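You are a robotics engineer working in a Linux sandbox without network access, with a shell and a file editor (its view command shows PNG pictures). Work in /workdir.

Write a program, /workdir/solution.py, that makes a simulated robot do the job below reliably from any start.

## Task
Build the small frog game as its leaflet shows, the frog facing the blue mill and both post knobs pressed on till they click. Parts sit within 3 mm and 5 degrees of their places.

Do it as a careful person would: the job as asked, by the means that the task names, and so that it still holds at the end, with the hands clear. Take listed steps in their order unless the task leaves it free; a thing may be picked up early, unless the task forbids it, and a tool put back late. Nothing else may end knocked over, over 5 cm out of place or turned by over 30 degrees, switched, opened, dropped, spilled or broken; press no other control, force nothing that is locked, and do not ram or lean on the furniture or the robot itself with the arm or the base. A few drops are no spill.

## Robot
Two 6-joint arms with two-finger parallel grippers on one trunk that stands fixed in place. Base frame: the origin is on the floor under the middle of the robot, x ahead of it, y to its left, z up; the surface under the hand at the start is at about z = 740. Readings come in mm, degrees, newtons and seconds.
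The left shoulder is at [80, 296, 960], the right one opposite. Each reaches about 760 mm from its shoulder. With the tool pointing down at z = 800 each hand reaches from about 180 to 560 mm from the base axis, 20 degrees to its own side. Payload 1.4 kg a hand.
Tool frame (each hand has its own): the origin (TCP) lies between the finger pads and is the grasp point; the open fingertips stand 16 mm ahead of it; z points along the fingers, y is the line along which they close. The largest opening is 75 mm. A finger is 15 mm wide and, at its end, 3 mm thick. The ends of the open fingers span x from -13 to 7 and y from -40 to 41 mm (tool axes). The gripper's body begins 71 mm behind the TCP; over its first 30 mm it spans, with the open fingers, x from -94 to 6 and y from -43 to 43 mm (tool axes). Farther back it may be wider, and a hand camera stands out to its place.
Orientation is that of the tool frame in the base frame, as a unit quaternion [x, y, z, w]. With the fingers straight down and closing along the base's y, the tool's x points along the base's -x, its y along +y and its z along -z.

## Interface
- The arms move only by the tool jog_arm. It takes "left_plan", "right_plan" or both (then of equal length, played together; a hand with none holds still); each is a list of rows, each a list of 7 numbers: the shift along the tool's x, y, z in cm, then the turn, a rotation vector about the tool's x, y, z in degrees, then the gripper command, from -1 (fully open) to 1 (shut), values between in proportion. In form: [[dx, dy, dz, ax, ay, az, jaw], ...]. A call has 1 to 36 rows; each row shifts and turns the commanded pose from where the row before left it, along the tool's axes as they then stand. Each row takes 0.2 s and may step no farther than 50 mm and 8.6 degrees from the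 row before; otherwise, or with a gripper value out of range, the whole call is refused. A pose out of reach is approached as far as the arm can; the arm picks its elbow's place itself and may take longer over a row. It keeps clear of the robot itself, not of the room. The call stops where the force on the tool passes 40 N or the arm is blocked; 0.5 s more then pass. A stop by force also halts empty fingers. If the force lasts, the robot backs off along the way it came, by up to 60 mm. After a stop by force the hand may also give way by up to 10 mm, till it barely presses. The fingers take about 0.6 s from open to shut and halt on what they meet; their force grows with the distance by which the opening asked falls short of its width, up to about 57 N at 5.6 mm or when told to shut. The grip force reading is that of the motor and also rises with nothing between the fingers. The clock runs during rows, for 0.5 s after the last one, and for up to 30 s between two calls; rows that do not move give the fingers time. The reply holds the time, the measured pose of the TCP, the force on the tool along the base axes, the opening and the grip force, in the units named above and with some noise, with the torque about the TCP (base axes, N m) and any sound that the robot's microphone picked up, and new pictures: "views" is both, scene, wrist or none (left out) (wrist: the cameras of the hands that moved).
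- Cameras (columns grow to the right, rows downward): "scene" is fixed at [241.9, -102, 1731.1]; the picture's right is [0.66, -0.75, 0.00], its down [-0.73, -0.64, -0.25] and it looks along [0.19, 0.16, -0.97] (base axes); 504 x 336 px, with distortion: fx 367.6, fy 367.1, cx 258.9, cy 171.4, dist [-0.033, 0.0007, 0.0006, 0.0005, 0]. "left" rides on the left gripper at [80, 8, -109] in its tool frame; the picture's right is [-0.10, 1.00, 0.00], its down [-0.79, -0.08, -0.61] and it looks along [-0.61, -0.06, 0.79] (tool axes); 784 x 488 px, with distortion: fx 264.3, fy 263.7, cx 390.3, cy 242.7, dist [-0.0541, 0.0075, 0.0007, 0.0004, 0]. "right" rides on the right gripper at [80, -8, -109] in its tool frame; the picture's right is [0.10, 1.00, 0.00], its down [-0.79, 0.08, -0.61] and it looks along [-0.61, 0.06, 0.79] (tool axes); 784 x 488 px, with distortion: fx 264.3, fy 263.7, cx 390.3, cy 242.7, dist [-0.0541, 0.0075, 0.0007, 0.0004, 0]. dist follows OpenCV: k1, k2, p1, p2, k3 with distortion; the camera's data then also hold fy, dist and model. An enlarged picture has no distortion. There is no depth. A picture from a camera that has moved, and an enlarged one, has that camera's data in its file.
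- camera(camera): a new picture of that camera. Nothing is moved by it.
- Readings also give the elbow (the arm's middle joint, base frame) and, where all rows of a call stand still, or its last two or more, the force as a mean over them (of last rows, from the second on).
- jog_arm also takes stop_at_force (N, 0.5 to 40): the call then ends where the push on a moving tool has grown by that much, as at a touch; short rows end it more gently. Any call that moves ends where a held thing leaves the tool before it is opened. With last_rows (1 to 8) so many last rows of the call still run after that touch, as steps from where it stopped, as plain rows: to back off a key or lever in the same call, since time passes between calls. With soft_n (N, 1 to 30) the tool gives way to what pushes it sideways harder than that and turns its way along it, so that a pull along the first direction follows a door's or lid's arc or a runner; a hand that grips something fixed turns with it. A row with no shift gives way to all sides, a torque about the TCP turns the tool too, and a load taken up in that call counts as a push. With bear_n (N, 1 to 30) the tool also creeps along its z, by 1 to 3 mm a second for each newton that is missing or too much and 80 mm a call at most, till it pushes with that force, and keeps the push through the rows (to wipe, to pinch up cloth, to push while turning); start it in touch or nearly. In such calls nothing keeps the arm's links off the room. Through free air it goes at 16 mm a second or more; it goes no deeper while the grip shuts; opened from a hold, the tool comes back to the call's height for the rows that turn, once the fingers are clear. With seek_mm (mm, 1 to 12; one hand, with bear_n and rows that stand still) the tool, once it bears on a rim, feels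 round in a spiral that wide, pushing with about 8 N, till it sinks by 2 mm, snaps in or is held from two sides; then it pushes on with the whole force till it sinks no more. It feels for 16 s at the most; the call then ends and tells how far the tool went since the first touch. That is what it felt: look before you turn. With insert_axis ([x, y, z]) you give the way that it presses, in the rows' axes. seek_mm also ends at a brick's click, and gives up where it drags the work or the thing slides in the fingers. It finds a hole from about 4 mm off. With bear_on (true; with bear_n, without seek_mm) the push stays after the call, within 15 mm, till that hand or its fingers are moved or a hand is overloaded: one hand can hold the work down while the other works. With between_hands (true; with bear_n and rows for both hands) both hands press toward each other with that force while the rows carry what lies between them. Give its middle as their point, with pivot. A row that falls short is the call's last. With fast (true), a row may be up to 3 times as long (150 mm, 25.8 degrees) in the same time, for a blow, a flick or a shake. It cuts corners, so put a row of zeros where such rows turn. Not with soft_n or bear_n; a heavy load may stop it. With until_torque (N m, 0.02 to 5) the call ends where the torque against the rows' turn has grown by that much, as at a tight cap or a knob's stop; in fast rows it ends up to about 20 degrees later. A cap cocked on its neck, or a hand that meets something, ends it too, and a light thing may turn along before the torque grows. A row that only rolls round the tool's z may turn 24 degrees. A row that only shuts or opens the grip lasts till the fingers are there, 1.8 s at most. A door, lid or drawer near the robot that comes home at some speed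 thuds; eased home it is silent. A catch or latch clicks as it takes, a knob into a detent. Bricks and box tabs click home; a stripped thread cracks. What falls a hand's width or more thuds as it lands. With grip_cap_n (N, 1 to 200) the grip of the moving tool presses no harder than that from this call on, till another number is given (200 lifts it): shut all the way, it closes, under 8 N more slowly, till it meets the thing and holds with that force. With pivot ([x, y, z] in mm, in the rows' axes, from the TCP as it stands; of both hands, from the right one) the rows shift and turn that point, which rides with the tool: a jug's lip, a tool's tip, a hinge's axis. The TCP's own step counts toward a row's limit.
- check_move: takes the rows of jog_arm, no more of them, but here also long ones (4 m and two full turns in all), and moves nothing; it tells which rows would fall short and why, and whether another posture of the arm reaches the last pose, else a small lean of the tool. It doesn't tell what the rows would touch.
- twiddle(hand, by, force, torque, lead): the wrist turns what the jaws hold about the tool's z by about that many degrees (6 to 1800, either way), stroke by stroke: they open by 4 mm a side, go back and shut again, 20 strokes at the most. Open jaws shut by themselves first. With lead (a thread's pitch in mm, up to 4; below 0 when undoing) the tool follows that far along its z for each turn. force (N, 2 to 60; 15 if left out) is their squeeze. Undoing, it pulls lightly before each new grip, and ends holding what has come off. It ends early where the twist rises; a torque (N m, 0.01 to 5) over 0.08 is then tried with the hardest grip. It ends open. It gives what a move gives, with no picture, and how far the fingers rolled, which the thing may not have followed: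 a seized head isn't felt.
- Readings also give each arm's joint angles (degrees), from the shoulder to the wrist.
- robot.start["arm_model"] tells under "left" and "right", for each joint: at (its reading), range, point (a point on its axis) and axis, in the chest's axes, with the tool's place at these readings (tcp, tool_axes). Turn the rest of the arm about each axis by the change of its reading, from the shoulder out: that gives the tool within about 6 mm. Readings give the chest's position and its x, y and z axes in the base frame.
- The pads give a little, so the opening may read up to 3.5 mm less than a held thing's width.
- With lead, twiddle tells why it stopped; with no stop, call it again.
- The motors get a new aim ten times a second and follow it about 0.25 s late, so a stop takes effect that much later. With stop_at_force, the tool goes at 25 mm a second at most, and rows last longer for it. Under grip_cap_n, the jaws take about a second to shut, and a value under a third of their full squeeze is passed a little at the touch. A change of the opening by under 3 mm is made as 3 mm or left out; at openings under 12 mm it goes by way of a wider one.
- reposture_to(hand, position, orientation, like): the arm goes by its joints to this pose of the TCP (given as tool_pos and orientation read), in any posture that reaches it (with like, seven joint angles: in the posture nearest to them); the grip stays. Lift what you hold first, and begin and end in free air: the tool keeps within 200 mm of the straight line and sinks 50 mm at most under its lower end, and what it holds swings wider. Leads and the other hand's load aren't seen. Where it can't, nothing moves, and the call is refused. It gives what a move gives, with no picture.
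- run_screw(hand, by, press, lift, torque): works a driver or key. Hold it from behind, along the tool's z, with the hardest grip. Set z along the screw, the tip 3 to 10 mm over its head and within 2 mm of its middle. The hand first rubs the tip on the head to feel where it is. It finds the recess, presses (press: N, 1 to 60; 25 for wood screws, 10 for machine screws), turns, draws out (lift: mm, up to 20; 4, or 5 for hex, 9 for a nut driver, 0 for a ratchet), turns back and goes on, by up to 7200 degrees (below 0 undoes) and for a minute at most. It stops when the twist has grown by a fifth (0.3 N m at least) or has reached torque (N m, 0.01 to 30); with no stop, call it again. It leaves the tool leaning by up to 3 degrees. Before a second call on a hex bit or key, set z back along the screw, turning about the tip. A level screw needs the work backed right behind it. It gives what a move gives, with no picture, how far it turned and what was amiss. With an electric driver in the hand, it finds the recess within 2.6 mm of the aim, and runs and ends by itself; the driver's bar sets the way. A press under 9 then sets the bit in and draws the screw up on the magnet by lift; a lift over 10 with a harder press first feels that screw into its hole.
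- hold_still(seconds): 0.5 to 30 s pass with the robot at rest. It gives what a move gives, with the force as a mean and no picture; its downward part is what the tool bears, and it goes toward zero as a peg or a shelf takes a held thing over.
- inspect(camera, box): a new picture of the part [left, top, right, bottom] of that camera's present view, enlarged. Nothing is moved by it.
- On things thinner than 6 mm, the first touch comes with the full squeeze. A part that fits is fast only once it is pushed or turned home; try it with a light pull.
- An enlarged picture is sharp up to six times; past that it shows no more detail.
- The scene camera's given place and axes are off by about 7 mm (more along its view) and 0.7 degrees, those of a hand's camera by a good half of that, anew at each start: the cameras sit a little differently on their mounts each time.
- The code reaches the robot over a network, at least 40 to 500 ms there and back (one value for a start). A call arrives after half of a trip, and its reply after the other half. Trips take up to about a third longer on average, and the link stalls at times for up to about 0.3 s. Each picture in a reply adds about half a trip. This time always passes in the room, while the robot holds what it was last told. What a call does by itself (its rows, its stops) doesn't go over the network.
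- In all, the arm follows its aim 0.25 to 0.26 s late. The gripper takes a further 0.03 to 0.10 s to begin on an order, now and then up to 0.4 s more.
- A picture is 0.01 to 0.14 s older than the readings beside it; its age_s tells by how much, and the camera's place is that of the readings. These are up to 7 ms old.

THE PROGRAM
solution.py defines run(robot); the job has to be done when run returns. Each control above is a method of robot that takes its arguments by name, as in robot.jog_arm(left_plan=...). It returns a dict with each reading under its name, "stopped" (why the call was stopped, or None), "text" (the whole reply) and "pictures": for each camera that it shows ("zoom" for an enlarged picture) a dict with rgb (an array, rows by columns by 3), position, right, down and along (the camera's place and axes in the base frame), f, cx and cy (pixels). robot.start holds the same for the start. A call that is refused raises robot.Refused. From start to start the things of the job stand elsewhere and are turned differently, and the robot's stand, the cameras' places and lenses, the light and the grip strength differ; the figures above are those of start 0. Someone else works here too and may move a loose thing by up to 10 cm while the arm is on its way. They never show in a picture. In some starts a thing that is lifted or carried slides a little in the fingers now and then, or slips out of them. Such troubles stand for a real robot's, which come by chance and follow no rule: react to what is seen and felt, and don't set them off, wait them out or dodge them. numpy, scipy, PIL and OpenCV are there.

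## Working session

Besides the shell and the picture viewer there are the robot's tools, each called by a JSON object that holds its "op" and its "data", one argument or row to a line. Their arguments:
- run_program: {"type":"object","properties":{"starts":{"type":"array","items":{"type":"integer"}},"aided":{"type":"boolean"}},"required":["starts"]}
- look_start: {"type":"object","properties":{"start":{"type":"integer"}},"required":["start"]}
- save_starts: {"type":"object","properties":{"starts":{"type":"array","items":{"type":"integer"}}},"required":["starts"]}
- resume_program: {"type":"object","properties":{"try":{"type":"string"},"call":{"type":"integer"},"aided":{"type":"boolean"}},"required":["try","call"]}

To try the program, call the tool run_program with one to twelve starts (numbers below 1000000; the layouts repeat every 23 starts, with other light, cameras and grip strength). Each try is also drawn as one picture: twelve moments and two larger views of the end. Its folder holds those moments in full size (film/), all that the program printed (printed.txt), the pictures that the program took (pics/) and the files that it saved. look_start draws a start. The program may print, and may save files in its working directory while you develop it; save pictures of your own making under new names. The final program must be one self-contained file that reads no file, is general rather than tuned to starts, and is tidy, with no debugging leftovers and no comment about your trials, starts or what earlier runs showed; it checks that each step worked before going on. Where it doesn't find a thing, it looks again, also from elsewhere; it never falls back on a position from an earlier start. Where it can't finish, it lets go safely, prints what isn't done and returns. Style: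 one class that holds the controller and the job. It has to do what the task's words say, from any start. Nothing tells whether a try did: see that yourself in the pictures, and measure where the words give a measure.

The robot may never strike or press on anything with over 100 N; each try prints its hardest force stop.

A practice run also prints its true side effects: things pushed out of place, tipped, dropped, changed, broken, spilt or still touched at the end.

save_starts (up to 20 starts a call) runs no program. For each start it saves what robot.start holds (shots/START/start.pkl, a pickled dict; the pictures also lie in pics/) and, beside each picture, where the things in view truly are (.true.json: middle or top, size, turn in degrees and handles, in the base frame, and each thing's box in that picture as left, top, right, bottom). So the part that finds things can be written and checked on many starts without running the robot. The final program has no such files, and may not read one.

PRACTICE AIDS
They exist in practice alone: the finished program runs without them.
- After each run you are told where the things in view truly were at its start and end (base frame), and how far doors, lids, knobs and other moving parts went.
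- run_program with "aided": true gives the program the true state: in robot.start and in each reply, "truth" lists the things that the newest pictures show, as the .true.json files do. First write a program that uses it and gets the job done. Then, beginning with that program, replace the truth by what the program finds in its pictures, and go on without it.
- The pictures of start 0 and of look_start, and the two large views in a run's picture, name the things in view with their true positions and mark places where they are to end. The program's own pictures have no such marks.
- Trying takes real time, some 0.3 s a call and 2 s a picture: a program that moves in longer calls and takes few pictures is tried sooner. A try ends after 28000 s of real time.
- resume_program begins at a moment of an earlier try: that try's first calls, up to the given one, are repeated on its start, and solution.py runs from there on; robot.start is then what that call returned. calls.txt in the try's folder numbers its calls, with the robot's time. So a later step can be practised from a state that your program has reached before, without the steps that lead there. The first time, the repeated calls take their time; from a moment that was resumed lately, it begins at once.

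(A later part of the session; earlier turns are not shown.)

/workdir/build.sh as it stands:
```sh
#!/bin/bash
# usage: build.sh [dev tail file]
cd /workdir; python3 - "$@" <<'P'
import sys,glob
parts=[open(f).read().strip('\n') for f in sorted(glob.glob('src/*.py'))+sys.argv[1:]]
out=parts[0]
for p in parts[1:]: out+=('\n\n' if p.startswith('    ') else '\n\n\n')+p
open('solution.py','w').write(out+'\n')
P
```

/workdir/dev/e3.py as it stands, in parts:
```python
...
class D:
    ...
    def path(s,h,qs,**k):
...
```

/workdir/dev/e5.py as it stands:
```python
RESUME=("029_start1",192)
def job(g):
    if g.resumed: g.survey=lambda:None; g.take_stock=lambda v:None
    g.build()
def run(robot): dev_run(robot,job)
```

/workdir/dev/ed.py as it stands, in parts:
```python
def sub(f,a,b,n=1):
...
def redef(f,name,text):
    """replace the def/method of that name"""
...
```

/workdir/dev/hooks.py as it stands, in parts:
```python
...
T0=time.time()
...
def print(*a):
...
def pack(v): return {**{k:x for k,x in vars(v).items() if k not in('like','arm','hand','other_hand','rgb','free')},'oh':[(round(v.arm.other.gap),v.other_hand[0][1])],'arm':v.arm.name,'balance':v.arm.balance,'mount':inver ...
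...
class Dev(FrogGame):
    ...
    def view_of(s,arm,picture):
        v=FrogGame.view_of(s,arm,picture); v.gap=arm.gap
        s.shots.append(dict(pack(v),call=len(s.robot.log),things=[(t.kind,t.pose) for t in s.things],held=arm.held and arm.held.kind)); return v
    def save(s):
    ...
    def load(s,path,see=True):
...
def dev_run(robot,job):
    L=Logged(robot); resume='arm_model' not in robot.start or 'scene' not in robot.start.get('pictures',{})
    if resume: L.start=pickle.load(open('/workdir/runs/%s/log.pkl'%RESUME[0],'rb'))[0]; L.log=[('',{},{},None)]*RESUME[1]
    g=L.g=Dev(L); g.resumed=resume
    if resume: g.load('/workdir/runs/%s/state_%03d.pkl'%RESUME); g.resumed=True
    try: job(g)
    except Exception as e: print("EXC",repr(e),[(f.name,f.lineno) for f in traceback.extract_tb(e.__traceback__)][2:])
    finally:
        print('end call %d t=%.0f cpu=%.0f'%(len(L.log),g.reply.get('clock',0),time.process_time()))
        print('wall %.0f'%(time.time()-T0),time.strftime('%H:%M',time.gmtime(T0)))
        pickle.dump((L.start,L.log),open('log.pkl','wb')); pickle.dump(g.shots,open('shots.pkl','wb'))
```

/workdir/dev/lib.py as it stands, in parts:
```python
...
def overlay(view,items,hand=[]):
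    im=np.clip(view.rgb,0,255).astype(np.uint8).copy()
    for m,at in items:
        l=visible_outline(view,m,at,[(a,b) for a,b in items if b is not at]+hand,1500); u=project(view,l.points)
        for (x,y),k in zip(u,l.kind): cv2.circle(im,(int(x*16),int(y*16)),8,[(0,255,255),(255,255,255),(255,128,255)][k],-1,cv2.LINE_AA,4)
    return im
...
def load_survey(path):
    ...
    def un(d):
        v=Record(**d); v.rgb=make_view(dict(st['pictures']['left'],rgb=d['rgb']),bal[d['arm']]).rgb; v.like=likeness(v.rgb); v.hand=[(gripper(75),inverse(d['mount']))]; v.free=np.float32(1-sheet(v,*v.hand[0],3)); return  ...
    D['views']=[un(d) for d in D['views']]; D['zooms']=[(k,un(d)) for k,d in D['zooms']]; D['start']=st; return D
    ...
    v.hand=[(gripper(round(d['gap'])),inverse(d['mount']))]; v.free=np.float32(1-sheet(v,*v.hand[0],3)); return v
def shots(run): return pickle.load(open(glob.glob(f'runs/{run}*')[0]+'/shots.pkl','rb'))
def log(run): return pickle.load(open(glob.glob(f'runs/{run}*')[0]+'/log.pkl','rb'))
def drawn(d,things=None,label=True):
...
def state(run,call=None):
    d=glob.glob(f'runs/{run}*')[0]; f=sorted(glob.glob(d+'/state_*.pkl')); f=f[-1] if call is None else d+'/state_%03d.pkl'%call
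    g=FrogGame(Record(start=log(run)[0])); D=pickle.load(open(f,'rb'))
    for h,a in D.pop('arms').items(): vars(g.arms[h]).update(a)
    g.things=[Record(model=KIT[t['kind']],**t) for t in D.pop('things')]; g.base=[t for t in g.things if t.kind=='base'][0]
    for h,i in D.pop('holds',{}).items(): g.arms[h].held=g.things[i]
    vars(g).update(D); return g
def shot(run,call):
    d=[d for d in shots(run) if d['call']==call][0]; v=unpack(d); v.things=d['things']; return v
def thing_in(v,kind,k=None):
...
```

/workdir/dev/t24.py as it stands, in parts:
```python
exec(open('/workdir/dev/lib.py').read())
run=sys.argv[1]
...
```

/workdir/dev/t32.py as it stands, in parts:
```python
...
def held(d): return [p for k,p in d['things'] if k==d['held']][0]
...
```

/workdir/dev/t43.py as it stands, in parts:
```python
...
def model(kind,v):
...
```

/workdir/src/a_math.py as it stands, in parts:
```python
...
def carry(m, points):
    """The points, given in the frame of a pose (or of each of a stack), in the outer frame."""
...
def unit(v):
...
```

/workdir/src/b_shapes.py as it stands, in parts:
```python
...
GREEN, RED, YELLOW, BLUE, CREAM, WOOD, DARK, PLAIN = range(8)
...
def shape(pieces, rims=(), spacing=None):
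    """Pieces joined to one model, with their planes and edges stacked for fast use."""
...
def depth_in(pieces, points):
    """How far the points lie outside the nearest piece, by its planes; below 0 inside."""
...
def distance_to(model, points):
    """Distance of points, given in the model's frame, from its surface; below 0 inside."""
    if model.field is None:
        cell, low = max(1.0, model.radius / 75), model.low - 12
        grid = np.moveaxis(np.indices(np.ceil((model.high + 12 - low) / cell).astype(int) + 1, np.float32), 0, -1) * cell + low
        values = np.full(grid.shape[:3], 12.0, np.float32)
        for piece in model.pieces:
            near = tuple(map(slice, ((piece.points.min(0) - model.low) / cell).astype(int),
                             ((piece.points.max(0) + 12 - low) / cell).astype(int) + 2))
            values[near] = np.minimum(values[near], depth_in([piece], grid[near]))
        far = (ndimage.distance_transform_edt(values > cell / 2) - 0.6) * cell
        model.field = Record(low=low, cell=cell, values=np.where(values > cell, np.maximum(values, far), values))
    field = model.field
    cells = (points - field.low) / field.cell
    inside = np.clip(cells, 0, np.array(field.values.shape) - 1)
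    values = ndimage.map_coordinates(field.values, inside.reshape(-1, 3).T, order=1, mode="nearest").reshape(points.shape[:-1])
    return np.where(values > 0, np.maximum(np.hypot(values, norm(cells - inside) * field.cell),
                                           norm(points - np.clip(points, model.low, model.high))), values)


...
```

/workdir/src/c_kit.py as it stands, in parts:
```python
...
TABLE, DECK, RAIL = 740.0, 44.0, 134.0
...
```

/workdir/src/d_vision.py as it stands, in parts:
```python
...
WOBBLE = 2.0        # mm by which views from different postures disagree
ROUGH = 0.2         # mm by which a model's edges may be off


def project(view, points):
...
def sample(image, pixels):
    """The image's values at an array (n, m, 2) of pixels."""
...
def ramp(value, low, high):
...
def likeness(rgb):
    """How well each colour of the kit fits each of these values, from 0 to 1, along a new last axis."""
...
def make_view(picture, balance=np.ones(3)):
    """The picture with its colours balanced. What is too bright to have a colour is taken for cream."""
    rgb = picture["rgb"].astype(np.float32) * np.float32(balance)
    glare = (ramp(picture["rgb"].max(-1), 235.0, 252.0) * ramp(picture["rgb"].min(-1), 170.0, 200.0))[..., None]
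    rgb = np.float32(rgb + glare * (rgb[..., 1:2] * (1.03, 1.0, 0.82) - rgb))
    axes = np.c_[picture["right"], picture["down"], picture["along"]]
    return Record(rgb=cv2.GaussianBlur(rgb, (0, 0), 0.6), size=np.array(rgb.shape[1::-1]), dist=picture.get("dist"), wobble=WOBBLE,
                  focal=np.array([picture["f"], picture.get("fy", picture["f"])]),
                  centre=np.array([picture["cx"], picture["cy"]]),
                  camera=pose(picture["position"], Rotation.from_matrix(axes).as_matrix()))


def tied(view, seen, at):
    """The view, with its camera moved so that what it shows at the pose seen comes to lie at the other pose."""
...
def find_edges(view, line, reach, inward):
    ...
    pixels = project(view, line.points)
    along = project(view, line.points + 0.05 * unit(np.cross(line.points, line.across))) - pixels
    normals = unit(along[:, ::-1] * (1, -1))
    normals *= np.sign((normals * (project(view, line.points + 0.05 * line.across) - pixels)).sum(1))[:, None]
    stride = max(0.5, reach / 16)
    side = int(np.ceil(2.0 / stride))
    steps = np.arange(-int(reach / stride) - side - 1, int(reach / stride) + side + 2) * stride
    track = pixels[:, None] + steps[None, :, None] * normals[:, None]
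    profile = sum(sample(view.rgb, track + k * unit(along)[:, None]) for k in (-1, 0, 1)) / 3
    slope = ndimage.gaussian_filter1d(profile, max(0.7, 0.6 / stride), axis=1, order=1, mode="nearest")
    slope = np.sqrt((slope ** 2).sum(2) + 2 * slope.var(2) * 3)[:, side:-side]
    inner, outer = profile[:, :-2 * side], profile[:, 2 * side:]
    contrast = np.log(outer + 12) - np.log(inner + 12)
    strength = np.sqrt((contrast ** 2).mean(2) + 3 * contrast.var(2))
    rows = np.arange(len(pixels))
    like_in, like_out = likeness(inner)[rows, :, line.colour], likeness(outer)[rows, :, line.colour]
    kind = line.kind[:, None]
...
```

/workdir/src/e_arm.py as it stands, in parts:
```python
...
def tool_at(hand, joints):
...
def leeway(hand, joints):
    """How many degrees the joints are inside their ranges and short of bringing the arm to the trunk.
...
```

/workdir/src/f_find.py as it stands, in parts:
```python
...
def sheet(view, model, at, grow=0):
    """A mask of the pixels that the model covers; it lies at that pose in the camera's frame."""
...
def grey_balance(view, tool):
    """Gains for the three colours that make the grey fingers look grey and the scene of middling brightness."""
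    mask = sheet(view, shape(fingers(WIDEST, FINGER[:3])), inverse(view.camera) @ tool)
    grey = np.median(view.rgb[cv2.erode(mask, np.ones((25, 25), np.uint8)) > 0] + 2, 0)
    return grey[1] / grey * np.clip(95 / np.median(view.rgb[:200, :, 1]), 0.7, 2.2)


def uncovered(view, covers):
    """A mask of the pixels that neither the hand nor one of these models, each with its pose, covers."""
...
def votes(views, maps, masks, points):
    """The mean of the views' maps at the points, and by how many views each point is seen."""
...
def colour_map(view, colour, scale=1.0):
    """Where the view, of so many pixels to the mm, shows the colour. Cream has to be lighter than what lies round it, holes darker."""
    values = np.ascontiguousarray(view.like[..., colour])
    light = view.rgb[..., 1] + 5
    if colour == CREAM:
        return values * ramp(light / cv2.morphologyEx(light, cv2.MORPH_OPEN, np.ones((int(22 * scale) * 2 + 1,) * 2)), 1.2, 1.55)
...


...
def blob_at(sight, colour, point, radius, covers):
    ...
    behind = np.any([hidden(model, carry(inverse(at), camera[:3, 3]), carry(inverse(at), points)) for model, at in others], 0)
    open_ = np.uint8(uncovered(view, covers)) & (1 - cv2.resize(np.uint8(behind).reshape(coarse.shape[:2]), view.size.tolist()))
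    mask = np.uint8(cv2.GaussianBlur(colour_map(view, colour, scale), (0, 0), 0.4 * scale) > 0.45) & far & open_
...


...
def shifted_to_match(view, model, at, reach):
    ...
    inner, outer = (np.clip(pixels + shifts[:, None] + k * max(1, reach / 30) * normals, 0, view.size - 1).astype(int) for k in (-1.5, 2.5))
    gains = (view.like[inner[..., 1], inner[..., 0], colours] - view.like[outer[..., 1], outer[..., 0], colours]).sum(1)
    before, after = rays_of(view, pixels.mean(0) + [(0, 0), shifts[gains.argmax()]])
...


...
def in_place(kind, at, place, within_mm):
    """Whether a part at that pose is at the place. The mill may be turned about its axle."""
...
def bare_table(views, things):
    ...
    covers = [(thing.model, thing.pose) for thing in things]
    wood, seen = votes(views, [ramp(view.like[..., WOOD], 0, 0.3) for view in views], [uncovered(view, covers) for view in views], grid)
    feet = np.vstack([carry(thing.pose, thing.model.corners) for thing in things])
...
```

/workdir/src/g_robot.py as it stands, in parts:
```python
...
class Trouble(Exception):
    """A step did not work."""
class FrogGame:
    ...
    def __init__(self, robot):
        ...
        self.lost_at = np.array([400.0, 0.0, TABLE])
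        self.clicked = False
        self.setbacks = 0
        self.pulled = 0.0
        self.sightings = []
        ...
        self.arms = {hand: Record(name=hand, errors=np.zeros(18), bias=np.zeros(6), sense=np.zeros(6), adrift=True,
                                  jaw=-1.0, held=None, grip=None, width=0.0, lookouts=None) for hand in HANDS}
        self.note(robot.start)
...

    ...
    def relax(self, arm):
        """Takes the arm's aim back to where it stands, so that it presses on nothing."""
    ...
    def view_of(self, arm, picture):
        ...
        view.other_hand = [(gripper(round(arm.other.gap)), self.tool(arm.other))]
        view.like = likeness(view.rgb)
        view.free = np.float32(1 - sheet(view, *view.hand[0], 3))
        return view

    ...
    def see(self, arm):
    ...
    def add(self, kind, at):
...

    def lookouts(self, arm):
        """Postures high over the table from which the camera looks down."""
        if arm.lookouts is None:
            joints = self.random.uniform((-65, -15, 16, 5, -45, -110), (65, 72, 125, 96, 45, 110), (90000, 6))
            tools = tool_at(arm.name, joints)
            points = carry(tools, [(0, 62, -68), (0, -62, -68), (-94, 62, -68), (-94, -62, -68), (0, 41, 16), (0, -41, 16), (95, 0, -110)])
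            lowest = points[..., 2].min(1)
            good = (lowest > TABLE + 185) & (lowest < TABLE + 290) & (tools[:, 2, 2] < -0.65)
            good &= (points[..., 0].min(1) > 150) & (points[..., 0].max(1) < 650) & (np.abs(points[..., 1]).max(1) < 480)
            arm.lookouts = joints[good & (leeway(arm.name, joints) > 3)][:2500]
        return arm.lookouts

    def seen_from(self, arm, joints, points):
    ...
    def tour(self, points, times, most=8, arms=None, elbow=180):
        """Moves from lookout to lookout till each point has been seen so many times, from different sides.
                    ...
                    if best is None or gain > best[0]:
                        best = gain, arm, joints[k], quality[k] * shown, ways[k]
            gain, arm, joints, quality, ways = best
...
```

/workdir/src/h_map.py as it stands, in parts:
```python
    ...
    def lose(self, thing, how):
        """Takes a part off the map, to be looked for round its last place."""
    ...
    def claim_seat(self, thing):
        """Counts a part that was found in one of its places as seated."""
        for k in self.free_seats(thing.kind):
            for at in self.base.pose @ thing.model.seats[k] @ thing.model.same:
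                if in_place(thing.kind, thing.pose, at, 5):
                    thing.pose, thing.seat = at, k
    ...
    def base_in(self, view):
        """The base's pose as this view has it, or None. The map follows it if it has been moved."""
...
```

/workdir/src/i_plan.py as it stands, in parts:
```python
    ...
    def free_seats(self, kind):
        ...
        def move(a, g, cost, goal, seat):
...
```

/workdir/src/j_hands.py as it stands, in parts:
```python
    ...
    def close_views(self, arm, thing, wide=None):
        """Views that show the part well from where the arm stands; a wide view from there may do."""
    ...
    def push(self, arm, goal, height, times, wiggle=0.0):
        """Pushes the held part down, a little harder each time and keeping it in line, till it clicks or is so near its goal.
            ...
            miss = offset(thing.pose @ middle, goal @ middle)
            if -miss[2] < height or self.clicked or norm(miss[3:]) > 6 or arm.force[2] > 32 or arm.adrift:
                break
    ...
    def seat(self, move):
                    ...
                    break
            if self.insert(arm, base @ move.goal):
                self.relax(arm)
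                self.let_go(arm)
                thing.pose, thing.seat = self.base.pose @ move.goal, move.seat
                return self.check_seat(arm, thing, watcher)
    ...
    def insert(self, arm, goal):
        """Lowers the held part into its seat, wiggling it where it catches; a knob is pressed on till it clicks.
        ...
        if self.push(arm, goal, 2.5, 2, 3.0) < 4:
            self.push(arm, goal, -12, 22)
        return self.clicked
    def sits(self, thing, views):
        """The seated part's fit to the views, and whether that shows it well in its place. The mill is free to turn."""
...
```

```bash
cd /workdir && cat dev/ed.py && cat > /tmp/ed8.py <<'E'
exec(open('/workdir/dev/ed.py').read())
sub('b','values[near] = np.minimum(values[near], depth_in([piece], grid[near]))','values[near] = np.minimum(values[near], [depth_in([piece], layer) for layer in grid[near]])')
sub('d','''ROUGH = 0.2         # mm by which a model's edges may be off
''','''ROUGH = 0.2         # mm by which a model's edges may be off
SHADE = np.float32(1 / 64)      # the unit in which a view keeps its colours
''')
sub('d','''    return Record(rgb=cv2.GaussianBlur(rgb, (0, 0), 0.6), size=np.array(rgb.shape[1::-1]), dist=picture.get("dist"), wobble=WOBBLE,
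                  focal=np.array([picture["f"], picture.get("fy", picture["f"])]),
                  centre=np.array([picture["cx"], picture["cy"]]),
''','''    return Record(rgb=np.uint16(cv2.GaussianBlur(rgb, (0, 0), 0.6) / SHADE), size=np.array(rgb.shape[1::-1]),
                  focal=np.array([picture["f"], picture.get("fy", picture["f"])]),
                  centre=np.array([picture["cx"], picture["cy"]]), dist=picture.get("dist"), wobble=WOBBLE,
''')
sub('d','sum(sample(view.rgb, track + k * unit(along)[:, None]) for k in (-1, 0, 1)) / 3','sum(sample(view.rgb, track + k * unit(along)[:, None]) * SHADE for k in (-1, 0, 1)) / 3')
sub('f','''    grey = np.median(view.rgb[cv2.erode(mask, np.ones((25, 25), np.uint8)) > 0] + 2, 0)
    return grey[1] / grey * np.clip(95 / np.median(view.rgb[:200, :, 1]), 0.7, 2.2)''','''    grey = np.median(view.rgb[cv2.erode(mask, np.ones((25, 25), np.uint8)) > 0] * SHADE + 2, 0)
    return grey[1] / grey * np.clip(95 / np.median(view.rgb[:200, :, 1] * SHADE), 0.7, 2.2)''')
sub('f','''    values = np.ascontiguousarray(view.like[..., colour])
    light = view.rgb[..., 1] + 5''','''    values = np.ascontiguousarray(likeness(view.rgb * SHADE)[..., colour])
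    light = view.rgb[..., 1] * SHADE + 5''')
sub('f','''    gains = (view.like[inner[..., 1], inner[..., 0], colours] - view.like[outer[..., 1], outer[..., 0], colours]).sum(1)''','''    like = likeness(view.rgb * SHADE)
    gains = (like[inner[..., 1], inner[..., 0], colours] - like[outer[..., 1], outer[..., 0], colours]).sum(1)''')
sub('f','''    wood, seen = votes(views, [ramp(view.like[..., WOOD], 0, 0.3) for view in views], [uncovered(view, covers) for view in views], grid)''',
'''    maps = (ramp(colour_map(view, WOOD), 0, 0.3) for view in views)
    wood, seen = votes(views, maps, [uncovered(view, covers) for view in views], grid)''')
sub('f','open_ = np.uint8(uncovered(view, covers)) &','open_ = uncovered(view, covers) &')
sub('g','''        view.like = likeness(view.rgb)
        view.free = np.float32(1 - sheet(view, *view.hand[0], 3))''','''        view.free = 1 - sheet(view, *view.hand[0], 3)''')
sub('g','lookouts=None)','lookouts=np.zeros((0, 6)))')
redef('g','lookouts','''    def lookouts(self, arm):
        """Postures high over the table from which the camera looks down."""
        while len(arm.lookouts) < 2400:
            joints = self.random.uniform((-65, -15, 16, 5, -45, -110), (65, 72, 125, 96, 45, 110), (5000, 6))
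            tools = tool_at(arm.name, joints)
            points = carry(tools, [(0, 62, -68), (0, -62, -68), (-94, 62, -68), (-94, -62, -68), (0, 41, 16), (0, -41, 16), (95, 0, -110)])
            lowest = points[..., 2].min(1)
            good = (lowest > TABLE + 185) & (lowest < TABLE + 290) & (tools[:, 2, 2] < -0.65)
            good &= (points[..., 0].min(1) > 150) & (points[..., 0].max(1) < 650) & (np.abs(points[..., 1]).max(1) < 480)
            arm.lookouts = np.vstack([arm.lookouts, joints[good & (leeway(arm.name, joints) > 3)]])
        return arm.lookouts
''')
sub('g','best = gain, arm, joints[k], quality[k] * shown, ways[k]','best = gain, arm, joints[k], quality[k] * shown, ways[k].copy()')
# knobs that have clicked, parts that are locked in
sub('g','''        self.clicked = False
        self.setbacks''','''        self.clicked = False
        self.pressed = set()
        self.setbacks''')
sub('h','''        """Counts a part that was found in one of its places as seated."""
        for k in self.free_seats(thing.kind):
            for at in self.base.pose @ thing.model.seats[k] @ thing.model.same:
                if in_place(thing.kind, thing.pose, at, 5):''','''        """Counts a part that was found in one of its places as seated; a knob has to have clicked there."""
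        for k in self.free_seats(thing.kind):
            for at in self.base.pose @ thing.model.seats[k] @ thing.model.same:
                if in_place(thing.kind, thing.pose, at, 5) and (thing.kind != "knob" or k in self.pressed):''')
sub('j','''            if self.insert(arm, base @ move.goal):
                self.relax(arm)''','''            if self.insert(arm, base @ move.goal):
                if thing.kind == "knob":
                    self.pressed.add(move.seat)
                self.relax(arm)''')
sub('j','self.push(arm, goal, -12, 22)','self.push(arm, goal, -16, 28)')
sub('j','arm.force[2] > 32','arm.force[2] > 35')
redef('j','verify','''    def locked(self, thing):
        """Whether the seated part has clicked on or lies under another."""
        over = {"knob": "knob", "rail": "knob", "back board": "rail"}.get(thing.kind)
        return any(other.kind == over and other.seat is not None for other in self.things)

    def verify(self, things):
        """Looks at these seated parts from two sides. One that is out of its place is loose again, or lost."""
        things = [thing for thing in things if not self.locked(thing)]
        tops = [carry(thing.pose, thing.model.middle) + (thing.model.middle[2] + 3) * Z for thing in things]
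        views = [[] for _ in things]
        for arm, quality in self.tour(np.array(tops), 2, most=4) if things else ():
            wide = self.see(arm)
            base = self.base_in(wide)
            for thing, seen in itertools.compress(zip(things, views), (quality > 0.15) & (base is not None)):
                seen += [tied(view, base, self.base.pose) for view in self.close_views(arm, thing, wide)]
        for thing, seen in zip(things, views):
            result = self.sits(thing, seen) if seen else None
            if result and result.points > 40 and not result.well:
                if result.share < 0.25:
                    self.lose(thing, "is not in its place")
                thing.pose, thing.seat = result.pose, None
                raise Trouble("the %s does not sit right" % thing.kind)
''')
import re
p='/workdir/dev/hooks.py'; s=open(p).read()
s=s.replace("s.shots.append(dict(pack(v),call=len(s.robot.log),things=[(t.kind,t.pose) for t in s.things],held=arm.held and arm.held.kind)); return v",
"pickle.dump(dict(pack(v),call=len(s.robot.log),things=[(t.kind,t.pose) for t in s.things],held=arm.held and arm.held.kind),open('shots%d.pkl'%(len(s.robot.log)//250),'ab')); del v.raw; return v")
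s=s.replace("; pickle.dump(g.shots,open('shots.pkl','wb'))","")
s=s.replace("print('wall %.0f'%(time.time()-T0),time.strftime('%H:%M',time.gmtime(T0)))","print('wall %.0f mem %d'%(time.time()-T0,__import__('resource').getrusage(0).ru_maxrss//1024))")
open(p,'w').write(s)
p='/workdir/dev/lib.py'; s=open(p).read()
s=s.replace("; v.like=likeness(v.rgb)","").replace("np.float32(1-sheet(v,*v.hand[0],3))","1-sheet(v,*v.hand[0],3)").replace("np.clip(view.rgb,0,255)","np.clip(view.rgb*SHADE,0,255)")
s=s.replace("def shots(run): return pickle.load(open(glob.glob(f'runs/{run}*')[0]+'/shots.pkl','rb'))","""def rundir(run): return f'runs/{run}' if os.path.isdir(f'runs/{run}') else glob.glob(f'runs/{run}*')[0]
@functools.lru_cache(2)
def shots(run):
    out=[]
    for f in sorted(glob.glob(rundir(run)+'/shots*.pkl')):
        f=open(f,'rb')
        while f.peek(1):
            d=pickle.load(f); out+=d if isinstance(d,list) else [d]
    return out""").replace("open(glob.glob(f'runs/{run}*')[0]+'/log","open(rundir(run)+'/log").replace("d=glob.glob(f'runs/{run}*')[0];","d=rundir(run);")
s=s.replace("vars(g).update(D); return g","vars(g).update(D)\n    for a in g.arms.values(): a.lookouts=np.zeros((0,6)) if a.lookouts is None else a.lookouts\n    return g")
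open(p,'w').write(s)
E
python3 /tmp/ed8.py && sed -i "s/V=\[unpack(d) for d in S if d\['dist'\] is not None\]\[2:22\]/V=[unpack(d) for d in [d for d in S if d['dist'] is not None][2:22]]/" dev/t52.py && OMP_NUM_THREADS=1 python3 dev/t52.py | tr '\n' ';'
```

```text
def sub(f,a,b,n=1):
    f='/workdir/src/'+[x for x in sorted(__import__('os').listdir('/workdir/src')) if x.startswith(f)][0]
    s=open(f).read(); assert a in s,(f,a); open(f,'w').write(s.replace(a,b) if n==0 else s.replace(a,b,n))
def redef(f,name,text):
    """replace the def/method of that name"""
    import re
    f='/workdir/src/'+[x for x in sorted(__import__('os').listdir('/workdir/src')) if x.startswith(f)][0]
    s=open(f).read(); m=re.search(r'^( *)def %s\('%name,s,re.M); ind=m.group(1)
    e=re.search(r'\n\n+(?=%s\S|\S)'%ind,s[m.start():]); end=m.start()+e.start() if e else len(s.rstrip('\n'))
    open(f,'w').write(s[:m.start()]+text.strip('\n')+s[end:] if text else s[:m.start()]+s[end:].lstrip('\n'))
import rss 119 traced [0, 0] 1;state rss 144 traced [15, 29] 1;20 views rss 209 traced [66, 89] 2;Traceback (most recent call last):
  File "/workdir/dev/t52.py", line 14, in <module>
    for a in g.arms.values(): a.lookouts=None; g.lookouts(a); a.view=V[0]
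                                               ~~~~~~~~~~^^^
  File "robot", line 368, in lookouts
TypeError: object of type 'NoneType' has no len()
```

```bash
cd /workdir && sed -i 's/a.lookouts=None; g.lookouts(a);/print(len(a.lookouts)); a.lookouts=a.lookouts[:0]; g.lookouts(a);/' dev/t52.py && OMP_NUM_THREADS=1 python3 dev/t52.py | tr '\n' ';'
```

```text
import rss 120 traced [0, 0] 1;state rss 142 traced [15, 29] 1;20 views rss 209 traced [66, 89] 2;2500;2500;lookouts rss 209 traced [66, 74] 2;tour rss 193 traced [66, 185] 5;find base rss 228 traced [66, 109] 5;standing rss 195 traced [66, 128] 6;boards rss 195 traced [66, 159] 13;spots rss 195 traced [66, 132] 26;blobs rss 230 traced [69, 112] 27;poses rss 238 traced [69, 107] 27;plan frog rss 279 traced [99, 154] 32;  askew rss 279 traced [102, 127] 40;  strain 21657 rss 279 traced [102, 119] 41;plan mill rss 279 traced [102, 150] 45;  askew rss 279 traced [104, 115] 48;  strain 8085 rss 279 traced [104, 136] 48;plan bridge rss 246 traced [104, 205] 54;  askew rss 249 traced [108, 132] 64;  strain 24364 rss 264 traced [108, 144] 65;plan side board rss 272 traced [108, 153] 70;plan back board rss 274 traced [108, 155] 73;plan rail rss 274 traced [108, 154] 76;plan knob rss 275 traced [108, 156] 80;  askew rss 275 traced [109, 121] 81;  strain 4590 rss 274 traced [109, 177] 83;plan sun rss 290 traced [109, 227] 89;  askew rss 290 traced [114, 137] 98;  strain 30777 rss 290 traced [114, 149] 99;hook rss 290 traced [114, 135] 100;
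```

```bash
cd /workdir && ./build.sh dev/hooks.py dev/e5.py && python3 -m py_compile solution.py && rm -rf runs/036_start{0,2,4,5,6,10,13,18,21}/pics
```

```text
(no output)
```

{"op": "run_program", "data": {
  "starts": [0,2,4,10,13,18,21,6]
}}

```text
start 0: the program ran to its end; ended at 1248 s after 608 calls; force stops 0; side effects: none; picture: runs/037_start0/film.png
truly, at the start (base frame, mm): small frog game base middle [455.0, 20.0, 818.0], turned -90.0 degrees; brass frog middle [477.0, -213.0, 765.0], turned -116.0 degrees; blue mill middle [301.0, -242.0, 753.0], turned -146.0 degrees; yellow bridge middle [335.0, 41.0, 763.0], turned 122.0 degrees; sloping side board middle [452.0, 225.0, 785.0], turned 7.0 degrees; yellow bridge middle [617.0, -80.0, 760.0], turned 89.0 degrees; sloping side board middle [447.0, 263.0, 785.0], turned 7.0 degrees; lettered back board middle [442.0, 301.0, 794.0], turned 7.0 degrees; top rail middle [298.0, 69.0, 746.0], turned -87.0 degrees; yellow sun middle [593.0, 33.0, 766.0], turned -24.0 degrees; post knob middle [584.0, 109.0, 753.0], turned 119.0 degrees; post knob middle [355.0, 161.0, 753.0], turned 141.0 degrees; board holder middle [447.0, 263.0, 754.0], turned 7.0 degrees; peg holder middle [449.0, -151.0, 752.0], turned -83.0 degrees; piston wing nut middle [430.0, 570.0, 751.0], turned -90.0 degrees; brass follower middle [340.0, 600.0, 745.0], turned -90.0 degrees
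truly, at the end (base frame, mm): small frog game base middle [456.0, 20.0, 818.0], turned -90.0 degrees; brass frog middle [480.0, 20.0, 797.0], turned -90.0 degrees; blue mill middle [405.0, 19.0, 807.0], turned -90.0 degrees; yellow bridge middle [325.0, 295.0, 760.0], turned 73.0 degrees; sloping side board middle [452.0, 225.0, 785.0], turned 7.0 degrees; yellow bridge middle [617.0, -80.0, 760.0], turned 89.0 degrees; sloping side board middle [447.0, 263.0, 785.0], turned 7.0 degrees; lettered back board middle [442.0, 301.0, 794.0], turned 7.0 degrees; top rail middle [301.0, 68.0, 746.0], turned -86.0 degrees; yellow sun middle [593.0, 33.0, 766.0], turned -24.0 degrees; post knob middle [584.0, 109.0, 753.0], turned 119.0 degrees; post knob middle [355.0, 161.0, 753.0], turned 141.0 degrees; board holder middle [447.0, 263.0, 754.0], turned 7.0 degrees; peg holder middle [449.0, -151.0, 752.0], turned -83.0 degrees; piston wing nut middle [430.0, 570.0, 751.0], turned -90.0 degrees; scrap tray middle [550.0, 570.0, 753.0], turned -90.0 degrees
Setback: the bridge does not go into its place
Setback: the bridge does not go into its place
Setback: the bridge does not go into its place
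Setback: the bridge does not go into its place
Setback: the bridge does not go into its place
Setback: the bridge does not go into its place
Setback: the left arm does not reach
Setback: the bridge has been moved
Not done: bridge, bridge, side board, side board, back board, rail, knob, knob, sun
end call 608 t=1248 cpu=490
wall 1869 mem 596

start 2: the program ran to its end; ended at 1552 s after 692 calls; force stops 0; side effects: none; picture: runs/037_start2/film.png
truly, at the start (base frame, mm): small frog game base middle [399.0, 40.0, 818.0], turned -90.0 degrees; brass frog middle [382.0, -233.0, 759.0], turned 20.0 degrees; blue mill middle [531.0, -267.0, 753.0], turned -105.0 degrees; yellow bridge middle [217.0, -116.0, 760.0], turned -101.0 degrees; sloping side board middle [415.0, 202.0, 785.0], turned -5.0 degrees; yellow bridge middle [461.0, -224.0, 760.0], turned 45.0 degrees; sloping side board middle [418.0, 240.0, 785.0], turned -5.0 degrees; lettered back board middle [421.0, 278.0, 794.0], turned -5.0 degrees; top rail middle [260.0, 16.0, 746.0], turned -91.0 degrees; yellow sun middle [453.0, -105.0, 757.0], turned -83.0 degrees; post knob middle [468.0, 330.0, 753.0], turned 112.0 degrees; post knob middle [232.0, 175.0, 753.0], turned -18.0 degrees; peg holder middle [365.0, -160.0, 752.0], turned -90.0 degrees; board holder middle [418.0, 240.0, 754.0], turned -5.0 degrees; frog game leaflet middle [710.0, -3.0, 873.0], turned -93.0 degrees
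truly, at the end (base frame, mm): small frog game base middle [400.0, 39.0, 818.0], turned -90.0 degrees; brass frog middle [425.0, 40.0, 797.0], turned -90.0 degrees; blue mill middle [350.0, 38.0, 807.0], turned -90.0 degrees; sloping side board middle [401.0, -60.0, 820.0], turned 0.0 degrees; yellow bridge middle [350.0, -19.0, 794.0], turned 90.0 degrees; sloping side board middle [400.0, 138.0, 820.0], turned 0.0 degrees; lettered back board middle [484.0, 40.0, 829.0], turned -90.0 degrees; top rail middle [484.0, 39.0, 881.0], turned -90.0 degrees; yellow sun middle [453.0, -105.0, 757.0], turned -83.0 degrees; post knob middle [484.0, 138.0, 901.0], turned -109.0 degrees; post knob middle [484.0, -60.0, 901.0], turned 172.0 degrees; board holder middle [418.0, 241.0, 754.0], turned -5.0 degrees; peg holder middle [365.0, -160.0, 752.0], turned -90.0 degrees
Setback: the bridge is not where it was
Setback: the bridge was not between the fingers as it should be
Setback: the back board does not go into its place
Setback: the knob has slipped out of the fingers
Setback: not found: knob
Setback: no hand can get at the knob
Setback: no hand can get at the knob
Setback: no hand can get at the knob
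Setback: no hand can get at the knob
Setback: no hand can get at the knob
Setback: no hand can get at the knob
Not done: knob, sun
end call 692 t=1552 cpu=758
wall 2322 mem 566

start 4: the program ran to its end; ended at 1056 s after 519 calls; force stops 0; side effects: none; picture: runs/037_start4/film.png
truly, at the start (base frame, mm): small frog game base middle [470.0, -27.0, 818.0], turned -95.0 degrees; brass frog middle [272.0, -111.0, 777.0], turned -72.0 degrees; blue mill middle [568.0, -291.0, 753.0], turned -64.0 degrees; yellow bridge middle [607.0, -198.0, 760.0], turned 123.0 degrees; sloping side board middle [438.0, 158.0, 785.0], turned -5.0 degrees; yellow bridge middle [451.0, -289.0, 760.0], turned -16.0 degrees; sloping side board middle [442.0, 195.0, 785.0], turned -5.0 degrees; lettered back board middle [445.0, 233.0, 794.0], turned -5.0 degrees; top rail middle [283.0, -42.0, 746.0], turned -88.0 degrees; yellow sun middle [427.0, -250.0, 766.0], turned -179.0 degrees; post knob middle [319.0, 308.0, 753.0], turned -100.0 degrees; post knob middle [620.0, 202.0, 753.0], turned 24.0 degrees; peg holder middle [415.0, -210.0, 752.0], turned -90.0 degrees; board holder middle [442.0, 195.0, 754.0], turned -5.0 degrees
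truly, at the end (base frame, mm): small frog game base middle [471.0, -27.0, 818.0], turned -96.0 degrees; brass frog middle [495.0, -30.0, 797.0], turned -95.0 degrees; blue mill middle [422.0, -22.0, 807.0], turned -96.0 degrees; yellow bridge middle [427.0, 35.0, 794.0], turned 84.0 degrees; sloping side board middle [482.0, 71.0, 820.0], turned -6.0 degrees; yellow bridge middle [416.0, -80.0, 794.0], turned 85.0 degrees; sloping side board middle [461.0, -126.0, 820.0], turned -6.0 degrees; lettered back board middle [555.0, -35.0, 829.0], turned -96.0 degrees; top rail middle [554.0, -35.0, 881.0], turned 84.0 degrees; yellow sun middle [554.0, -35.0, 903.0], turned 86.0 degrees; post knob middle [564.0, 63.0, 901.0], turned 93.0 degrees; post knob middle [545.0, -134.0, 901.0], turned 12.0 degrees; peg holder middle [415.0, -210.0, 752.0], turned -90.0 degrees; board holder middle [441.0, 195.0, 754.0], turned -6.0 degrees; scrap tray middle [550.0, 520.0, 753.0], turned -90.0 degrees
The game is built.
end call 519 t=1056 cpu=323
wall 1598 mem 363

start 10: the program ran to its end; ended at 985 s after 494 calls; force stops 0; side effects: none; picture: runs/037_start10/film.png
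truly, at the start (base frame, mm): small frog game base middle [451.0, -151.0, 818.0], turned 180.0 degrees; brass frog middle [280.0, -380.0, 764.0], turned 0.0 degrees; blue mill middle [607.0, -268.0, 753.0], turned -114.0 degrees; yellow bridge middle [550.0, -356.0, 760.0], turned -119.0 degrees; sloping side board middle [472.0, 44.0, 785.0], turned -16.0 degrees; yellow bridge middle [266.0, -296.0, 760.0], turned -74.0 degrees; sloping side board middle [483.0, 80.0, 785.0], turned -16.0 degrees; lettered back board middle [493.0, 117.0, 794.0], turned -16.0 degrees; top rail middle [303.0, -130.0, 746.0], turned -92.0 degrees; yellow sun middle [390.0, -406.0, 766.0], turned -134.0 degrees; post knob middle [342.0, 60.0, 753.0], turned 132.0 degrees; post knob middle [378.0, 205.0, 753.0], turned -3.0 degrees; peg holder middle [432.0, -303.0, 752.0], turned -91.0 degrees; board holder middle [483.0, 80.0, 754.0], turned -16.0 degrees
truly, at the end (base frame, mm): small frog game base middle [451.0, -151.0, 818.0], turned 180.0 degrees; brass frog middle [451.0, -176.0, 797.0], turned 180.0 degrees; blue mill middle [451.0, -101.0, 807.0], turned 0.0 degrees; yellow bridge middle [393.0, -101.0, 794.0], turned -1.0 degrees; sloping side board middle [352.0, -152.0, 820.0], turned -90.0 degrees; yellow bridge middle [509.0, -102.0, 794.0], turned 180.0 degrees; sloping side board middle [550.0, -151.0, 820.0], turned -90.0 degrees; lettered back board middle [452.0, -235.0, 829.0], turned 180.0 degrees; top rail middle [452.0, -235.0, 881.0], turned 180.0 degrees; yellow sun middle [452.0, -235.0, 903.0], turned 180.0 degrees; post knob middle [352.0, -235.0, 901.0], turned -51.0 degrees; post knob middle [550.0, -235.0, 901.0], turned -41.0 degrees; brass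 follower middle [340.0, 450.0, 745.0], turned -90.0 degrees; peg holder middle [432.0, -303.0, 752.0], turned -91.0 degrees; piston wing nut middle [430.0, 420.0, 751.0], turned -90.0 degrees; scrap tray middle [550.0, 420.0, 753.0], turned -90.0 degrees
The game is built.
end call 494 t=985 cpu=330
wall 1518 mem 304

start 13: the program ran to its end; ended at 908 s after 448 calls; force stops 0; side effects: none; picture: runs/037_start13/film.png
truly, at the start (base frame, mm): small frog game base middle [455.0, 20.0, 818.0], turned -90.0 degrees; brass frog middle [443.0, -230.0, 764.0], turned -100.0 degrees; blue mill middle [602.0, 8.0, 753.0], turned 105.0 degrees; yellow bridge middle [523.0, -189.0, 765.0], turned -107.0 degrees; sloping side board middle [503.0, 172.0, 785.0], turned 5.0 degrees; yellow bridge middle [606.0, -231.0, 760.0], turned -144.0 degrees; sloping side board middle [500.0, 210.0, 785.0], turned 5.0 degrees; lettered back board middle [496.0, 248.0, 794.0], turned 5.0 degrees; top rail middle [310.0, 51.0, 746.0], turned -85.0 degrees; yellow sun middle [354.0, -234.0, 766.0], turned 104.0 degrees; post knob middle [517.0, 324.0, 753.0], turned -25.0 degrees; post knob middle [431.0, 312.0, 753.0], turned 17.0 degrees; peg holder middle [415.0, -145.0, 752.0], turned -90.0 degrees; board holder middle [500.0, 210.0, 754.0], turned 5.0 degrees
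truly, at the end (base frame, mm): small frog game base middle [456.0, 21.0, 818.0], turned -90.0 degrees; brass frog middle [481.0, 20.0, 797.0], turned -91.0 degrees; blue mill middle [407.0, 21.0, 807.0], turned 90.0 degrees; yellow bridge middle [406.0, -36.0, 794.0], turned -90.0 degrees; sloping side board middle [455.0, -78.0, 820.0], turned 0.0 degrees; yellow bridge middle [407.0, 79.0, 794.0], turned -90.0 degrees; sloping side board middle [457.0, 120.0, 820.0], turned 0.0 degrees; lettered back board middle [540.0, 21.0, 829.0], turned -90.0 degrees; top rail middle [539.0, 20.0, 881.0], turned -90.0 degrees; yellow sun middle [540.0, 20.0, 903.0], turned 90.0 degrees; post knob middle [540.0, -79.0, 901.0], turned -81.0 degrees; post knob middle [541.0, 119.0, 901.0], turned 174.0 degrees; peg holder middle [415.0, -145.0, 752.0], turned -90.0 degrees; board holder middle [499.0, 208.0, 754.0], turned 5.0 degrees; scrap tray middle [550.0, 570.0, 753.0], turned -90.0 degrees
The game is built.
end call 448 t=908 cpu=275
wall 1420 mem 301

start 18: the program ran to its end; ended at 1459 s after 707 calls; force stops 0; side effects: none; picture: runs/037_start18/film.png
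truly, at the start (base frame, mm): small frog game base middle [555.0, 20.0, 818.0], turned -90.0 degrees; brass frog middle [553.0, -201.0, 764.0], turned -124.0 degrees; blue mill middle [653.0, -218.0, 753.0], turned -89.0 degrees; yellow bridge middle [434.0, 36.0, 746.0], turned -92.0 degrees; sloping side board middle [556.0, 192.0, 785.0], turned 17.0 degrees; yellow bridge middle [416.0, -241.0, 760.0], turned -113.0 degrees; sloping side board middle [545.0, 228.0, 785.0], turned 17.0 degrees; lettered back board middle [534.0, 265.0, 794.0], turned 17.0 degrees; top rail middle [400.0, 42.0, 746.0], turned -90.0 degrees; yellow sun middle [702.0, -15.0, 766.0], turned -155.0 degrees; post knob middle [406.0, 330.0, 753.0], turned 95.0 degrees; post knob middle [401.0, 279.0, 753.0], turned 126.0 degrees; peg holder middle [533.0, -140.0, 752.0], turned -91.0 degrees; board holder middle [545.0, 228.0, 754.0], turned 17.0 degrees
truly, at the end (base frame, mm): small frog game base middle [542.0, 26.0, 818.0], turned -85.0 degrees; brass frog middle [568.0, 28.0, 797.0], turned -85.0 degrees; blue mill middle [492.0, 23.0, 807.0], turned -85.0 degrees; yellow bridge middle [487.0, 79.0, 794.0], turned 95.0 degrees; sloping side board middle [535.0, 124.0, 820.0], turned 5.0 degrees; yellow bridge middle [497.0, -36.0, 794.0], turned -86.0 degrees; sloping side board middle [551.0, -73.0, 820.0], turned 5.0 degrees; lettered back board middle [534.0, 264.0, 794.0], turned 16.0 degrees; top rail middle [551.0, -238.0, 746.0], turned -177.0 degrees; yellow sun middle [702.0, -15.0, 766.0], turned -155.0 degrees; post knob middle [406.0, 330.0, 753.0], turned 95.0 degrees; post knob middle [401.0, 279.0, 753.0], turned 126.0 degrees; board holder middle [545.0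, 228.0, 754.0], turned 16.0 degrees; brass follower middle [440.0, 600.0, 745.0], turned -90.0 degrees; peg holder middle [533.0, -139.0, 752.0], turned -91.0 degrees; piston wing nut middle [530.0, 570.0, 751.0], turned -90.0 degrees
Setback: the bridge does not go into its place
Setback: the bridge does not go into its place
Setback: the bridge does not go into its place
Setback: the bridge was not between the fingers as it should be
solution.py:2259: RuntimeWarning: invalid value encountered in arccos
  print('== call %d t=%.0f cpu=%.0f PICK %s %s w%.0f d%.0f sq%d c%.1f tilt %.0f from %s to %s'%(len(s.robot.log),s.reply['clock'],time.process_time(),m.thing.kind,m.arm.name,m.grip.width,m.grip.depth,m.grip.square,m.cost,np.degrees(np.arccos(-T[2,2])),describe(m.start),m.seat if m.seat is not None else describe(m.goal)))
Setback: the side board has been moved
Setback: no hand can get at the back board
Setback: no hand can get at the back board
Setback: no hand can get at the back board
Setback: no hand can get at the back board
Setback: no hand can get at the back board
Setback: no hand can get at the back board
Setback: no hand can get at the back board
Setback: no hand can get at the back board
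Not done: back board, rail, knob, knob, sun
end call 707 t=1459 cpu=516
wall 2077 mem 544

start 21: the program ran to its end; ended at 1216 s after 461 calls; force stops 0; side effects: none; picture: runs/037_start21/film.png
truly, at the start (base frame, mm): small frog game base middle [451.0, -34.0, 818.0], turned -80.0 degrees; brass frog middle [357.0, -282.0, 759.0], turned -31.0 degrees; blue mill middle [571.0, -265.0, 753.0], turned -67.0 degrees; yellow bridge middle [223.0, 21.0, 760.0], turned 72.0 degrees; sloping side board middle [391.0, 168.0, 785.0], turned -13.0 degrees; yellow bridge middle [241.0, -38.0, 763.0], turned 176.0 degrees; sloping side board middle [399.0, 205.0, 785.0], turned -13.0 degrees; lettered back board middle [408.0, 242.0, 794.0], turned -13.0 degrees; top rail middle [298.0, 0.0, 746.0], turned -86.0 degrees; yellow sun middle [286.0, -273.0, 766.0], turned -49.0 degrees; post knob middle [239.0, 189.0, 753.0], turned 58.0 degrees; post knob middle [263.0, 254.0, 753.0], turned -117.0 degrees; board holder middle [399.0, 205.0, 754.0], turned -13.0 degrees; peg holder middle [365.0, -210.0, 752.0], turned -90.0 degrees; frog game leaflet middle [700.0, 19.0, 873.0], turned -97.0 degrees
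truly, at the end (base frame, mm): small frog game base middle [451.0, -33.0, 818.0], turned -80.0 degrees; brass frog middle [476.0, -29.0, 797.0], turned -81.0 degrees; blue mill middle [402.0, -42.0, 807.0], turned -80.0 degrees; yellow bridge middle [392.0, 16.0, 794.0], turned 100.0 degrees; sloping side board middle [435.0, 65.0, 820.0], turned 10.0 degrees; yellow bridge middle [412.0, -99.0, 794.0], turned 100.0 degrees; sloping side board middle [469.0, -130.0, 820.0], turned 10.0 degrees; lettered back board middle [557.0, 177.0, 785.0], turned -79.0 degrees; top rail middle [298.0, 0.0, 746.0], turned -86.0 degrees; yellow sun middle [286.0, -273.0, 766.0], turned -49.0 degrees; post knob middle [239.0, 189.0, 753.0], turned 58.0 degrees; post knob middle [263.0, 254.0, 753.0], turned -117.0 degrees; peg holder middle [365.0, -210.0, 752.0], turned -90.0 degrees; board holder middle [399.0, 204.0, 754.0], turned -13.0 degrees; scrap tray middle [500.0, 520.0, 753.0], turned -90.0 degrees
Setback: the bridge does not go into its place
Setback: the left arm does not reach
Setback: the left arm does not reach
Setback: the left arm does not reach
Setback: the left arm does not reach
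Setback: the left arm does not reach
Setback: the left arm does not reach
Setback: the left arm does not reach
Setback: the left arm does not reach
Not done: back board, rail, knob, knob, sun
end call 461 t=1215 cpu=418
wall 1709 mem 370

start 6: the program ran to its end; ended at 660 s after 303 calls; force stops 0; side effects: fg sun is still touched; picture: runs/037_start6/film.png
truly, at the start (base frame, mm): small frog game base middle [446.0, 58.0, 818.0], turned -94.0 degrees; brass frog middle [310.0, -201.0, 764.0], turned 63.0 degrees; blue mill middle [389.0, -223.0, 753.0], turned 103.0 degrees; yellow bridge middle [275.0, -47.0, 760.0], turned -55.0 degrees; sloping side board middle [526.0, 272.0, 785.0], turned -25.0 degrees; yellow bridge middle [456.0, -166.0, 760.0], turned 30.0 degrees; sloping side board middle [541.0, 307.0, 785.0], turned -25.0 degrees; lettered back board middle [557.0, 341.0, 794.0], turned -25.0 degrees; top rail middle [312.0, 70.0, 746.0], turned -90.0 degrees; yellow sun middle [603.0, 81.0, 766.0], turned -132.0 degrees; post knob middle [289.0, 306.0, 753.0], turned 91.0 degrees; post knob middle [342.0, 290.0, 753.0], turned 65.0 degrees; peg holder middle [415.0, -110.0, 752.0], turned -90.0 degrees; board holder middle [541.0, 307.0, 754.0], turned -25.0 degrees
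truly, at the end (base frame, mm): small frog game base middle [446.0, 58.0, 818.0], turned -94.0 degrees; brass frog middle [471.0, 56.0, 797.0], turned -95.0 degrees; blue mill middle [396.0, 62.0, 807.0], turned 86.0 degrees; yellow bridge middle [392.0, 4.0, 794.0], turned -94.0 degrees; sloping side board middle [454.0, 156.0, 820.0], turned -4.0 degrees; yellow bridge middle [400.0, 119.0, 794.0], turned 86.0 degrees; sloping side board middle [439.0, -41.0, 820.0], turned -4.0 degrees; lettered back board middle [557.0, 341.0, 794.0], turned -25.0 degrees; top rail middle [312.0, 70.0, 746.0], turned -90.0 degrees; yellow sun middle [280.0, 349.0, 962.0], turned 12.0 degrees; post knob middle [289.0, 306.0, 753.0], turned 91.0 degrees; post knob middle [342.0, 290.0, 753.0], turned 65.0 degrees; peg holder middle [415.0, -110.0, 752.0], turned -90.0 degrees; board holder middle [541.0, 306.0, 754.0], turned -25.0 degrees
Setback: there is nowhere to put the sun
Setback: there is nowhere to put the sun
Setback: there is nowhere to put the sun
Setback: there is nowhere to put the sun
Setback: there is nowhere to put the sun
Setback: there is nowhere to put the sun
Setback: there is nowhere to put the sun
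Setback: there is nowhere to put the sun
Setback: there is nowhere to put the sun
Setback: there is nowhere to put the sun
Setback: there is nowhere to put the sun
Not done: back board, rail, knob, knob, sun
end call 303 t=660 cpu=384
wall 1295 mem 604
```

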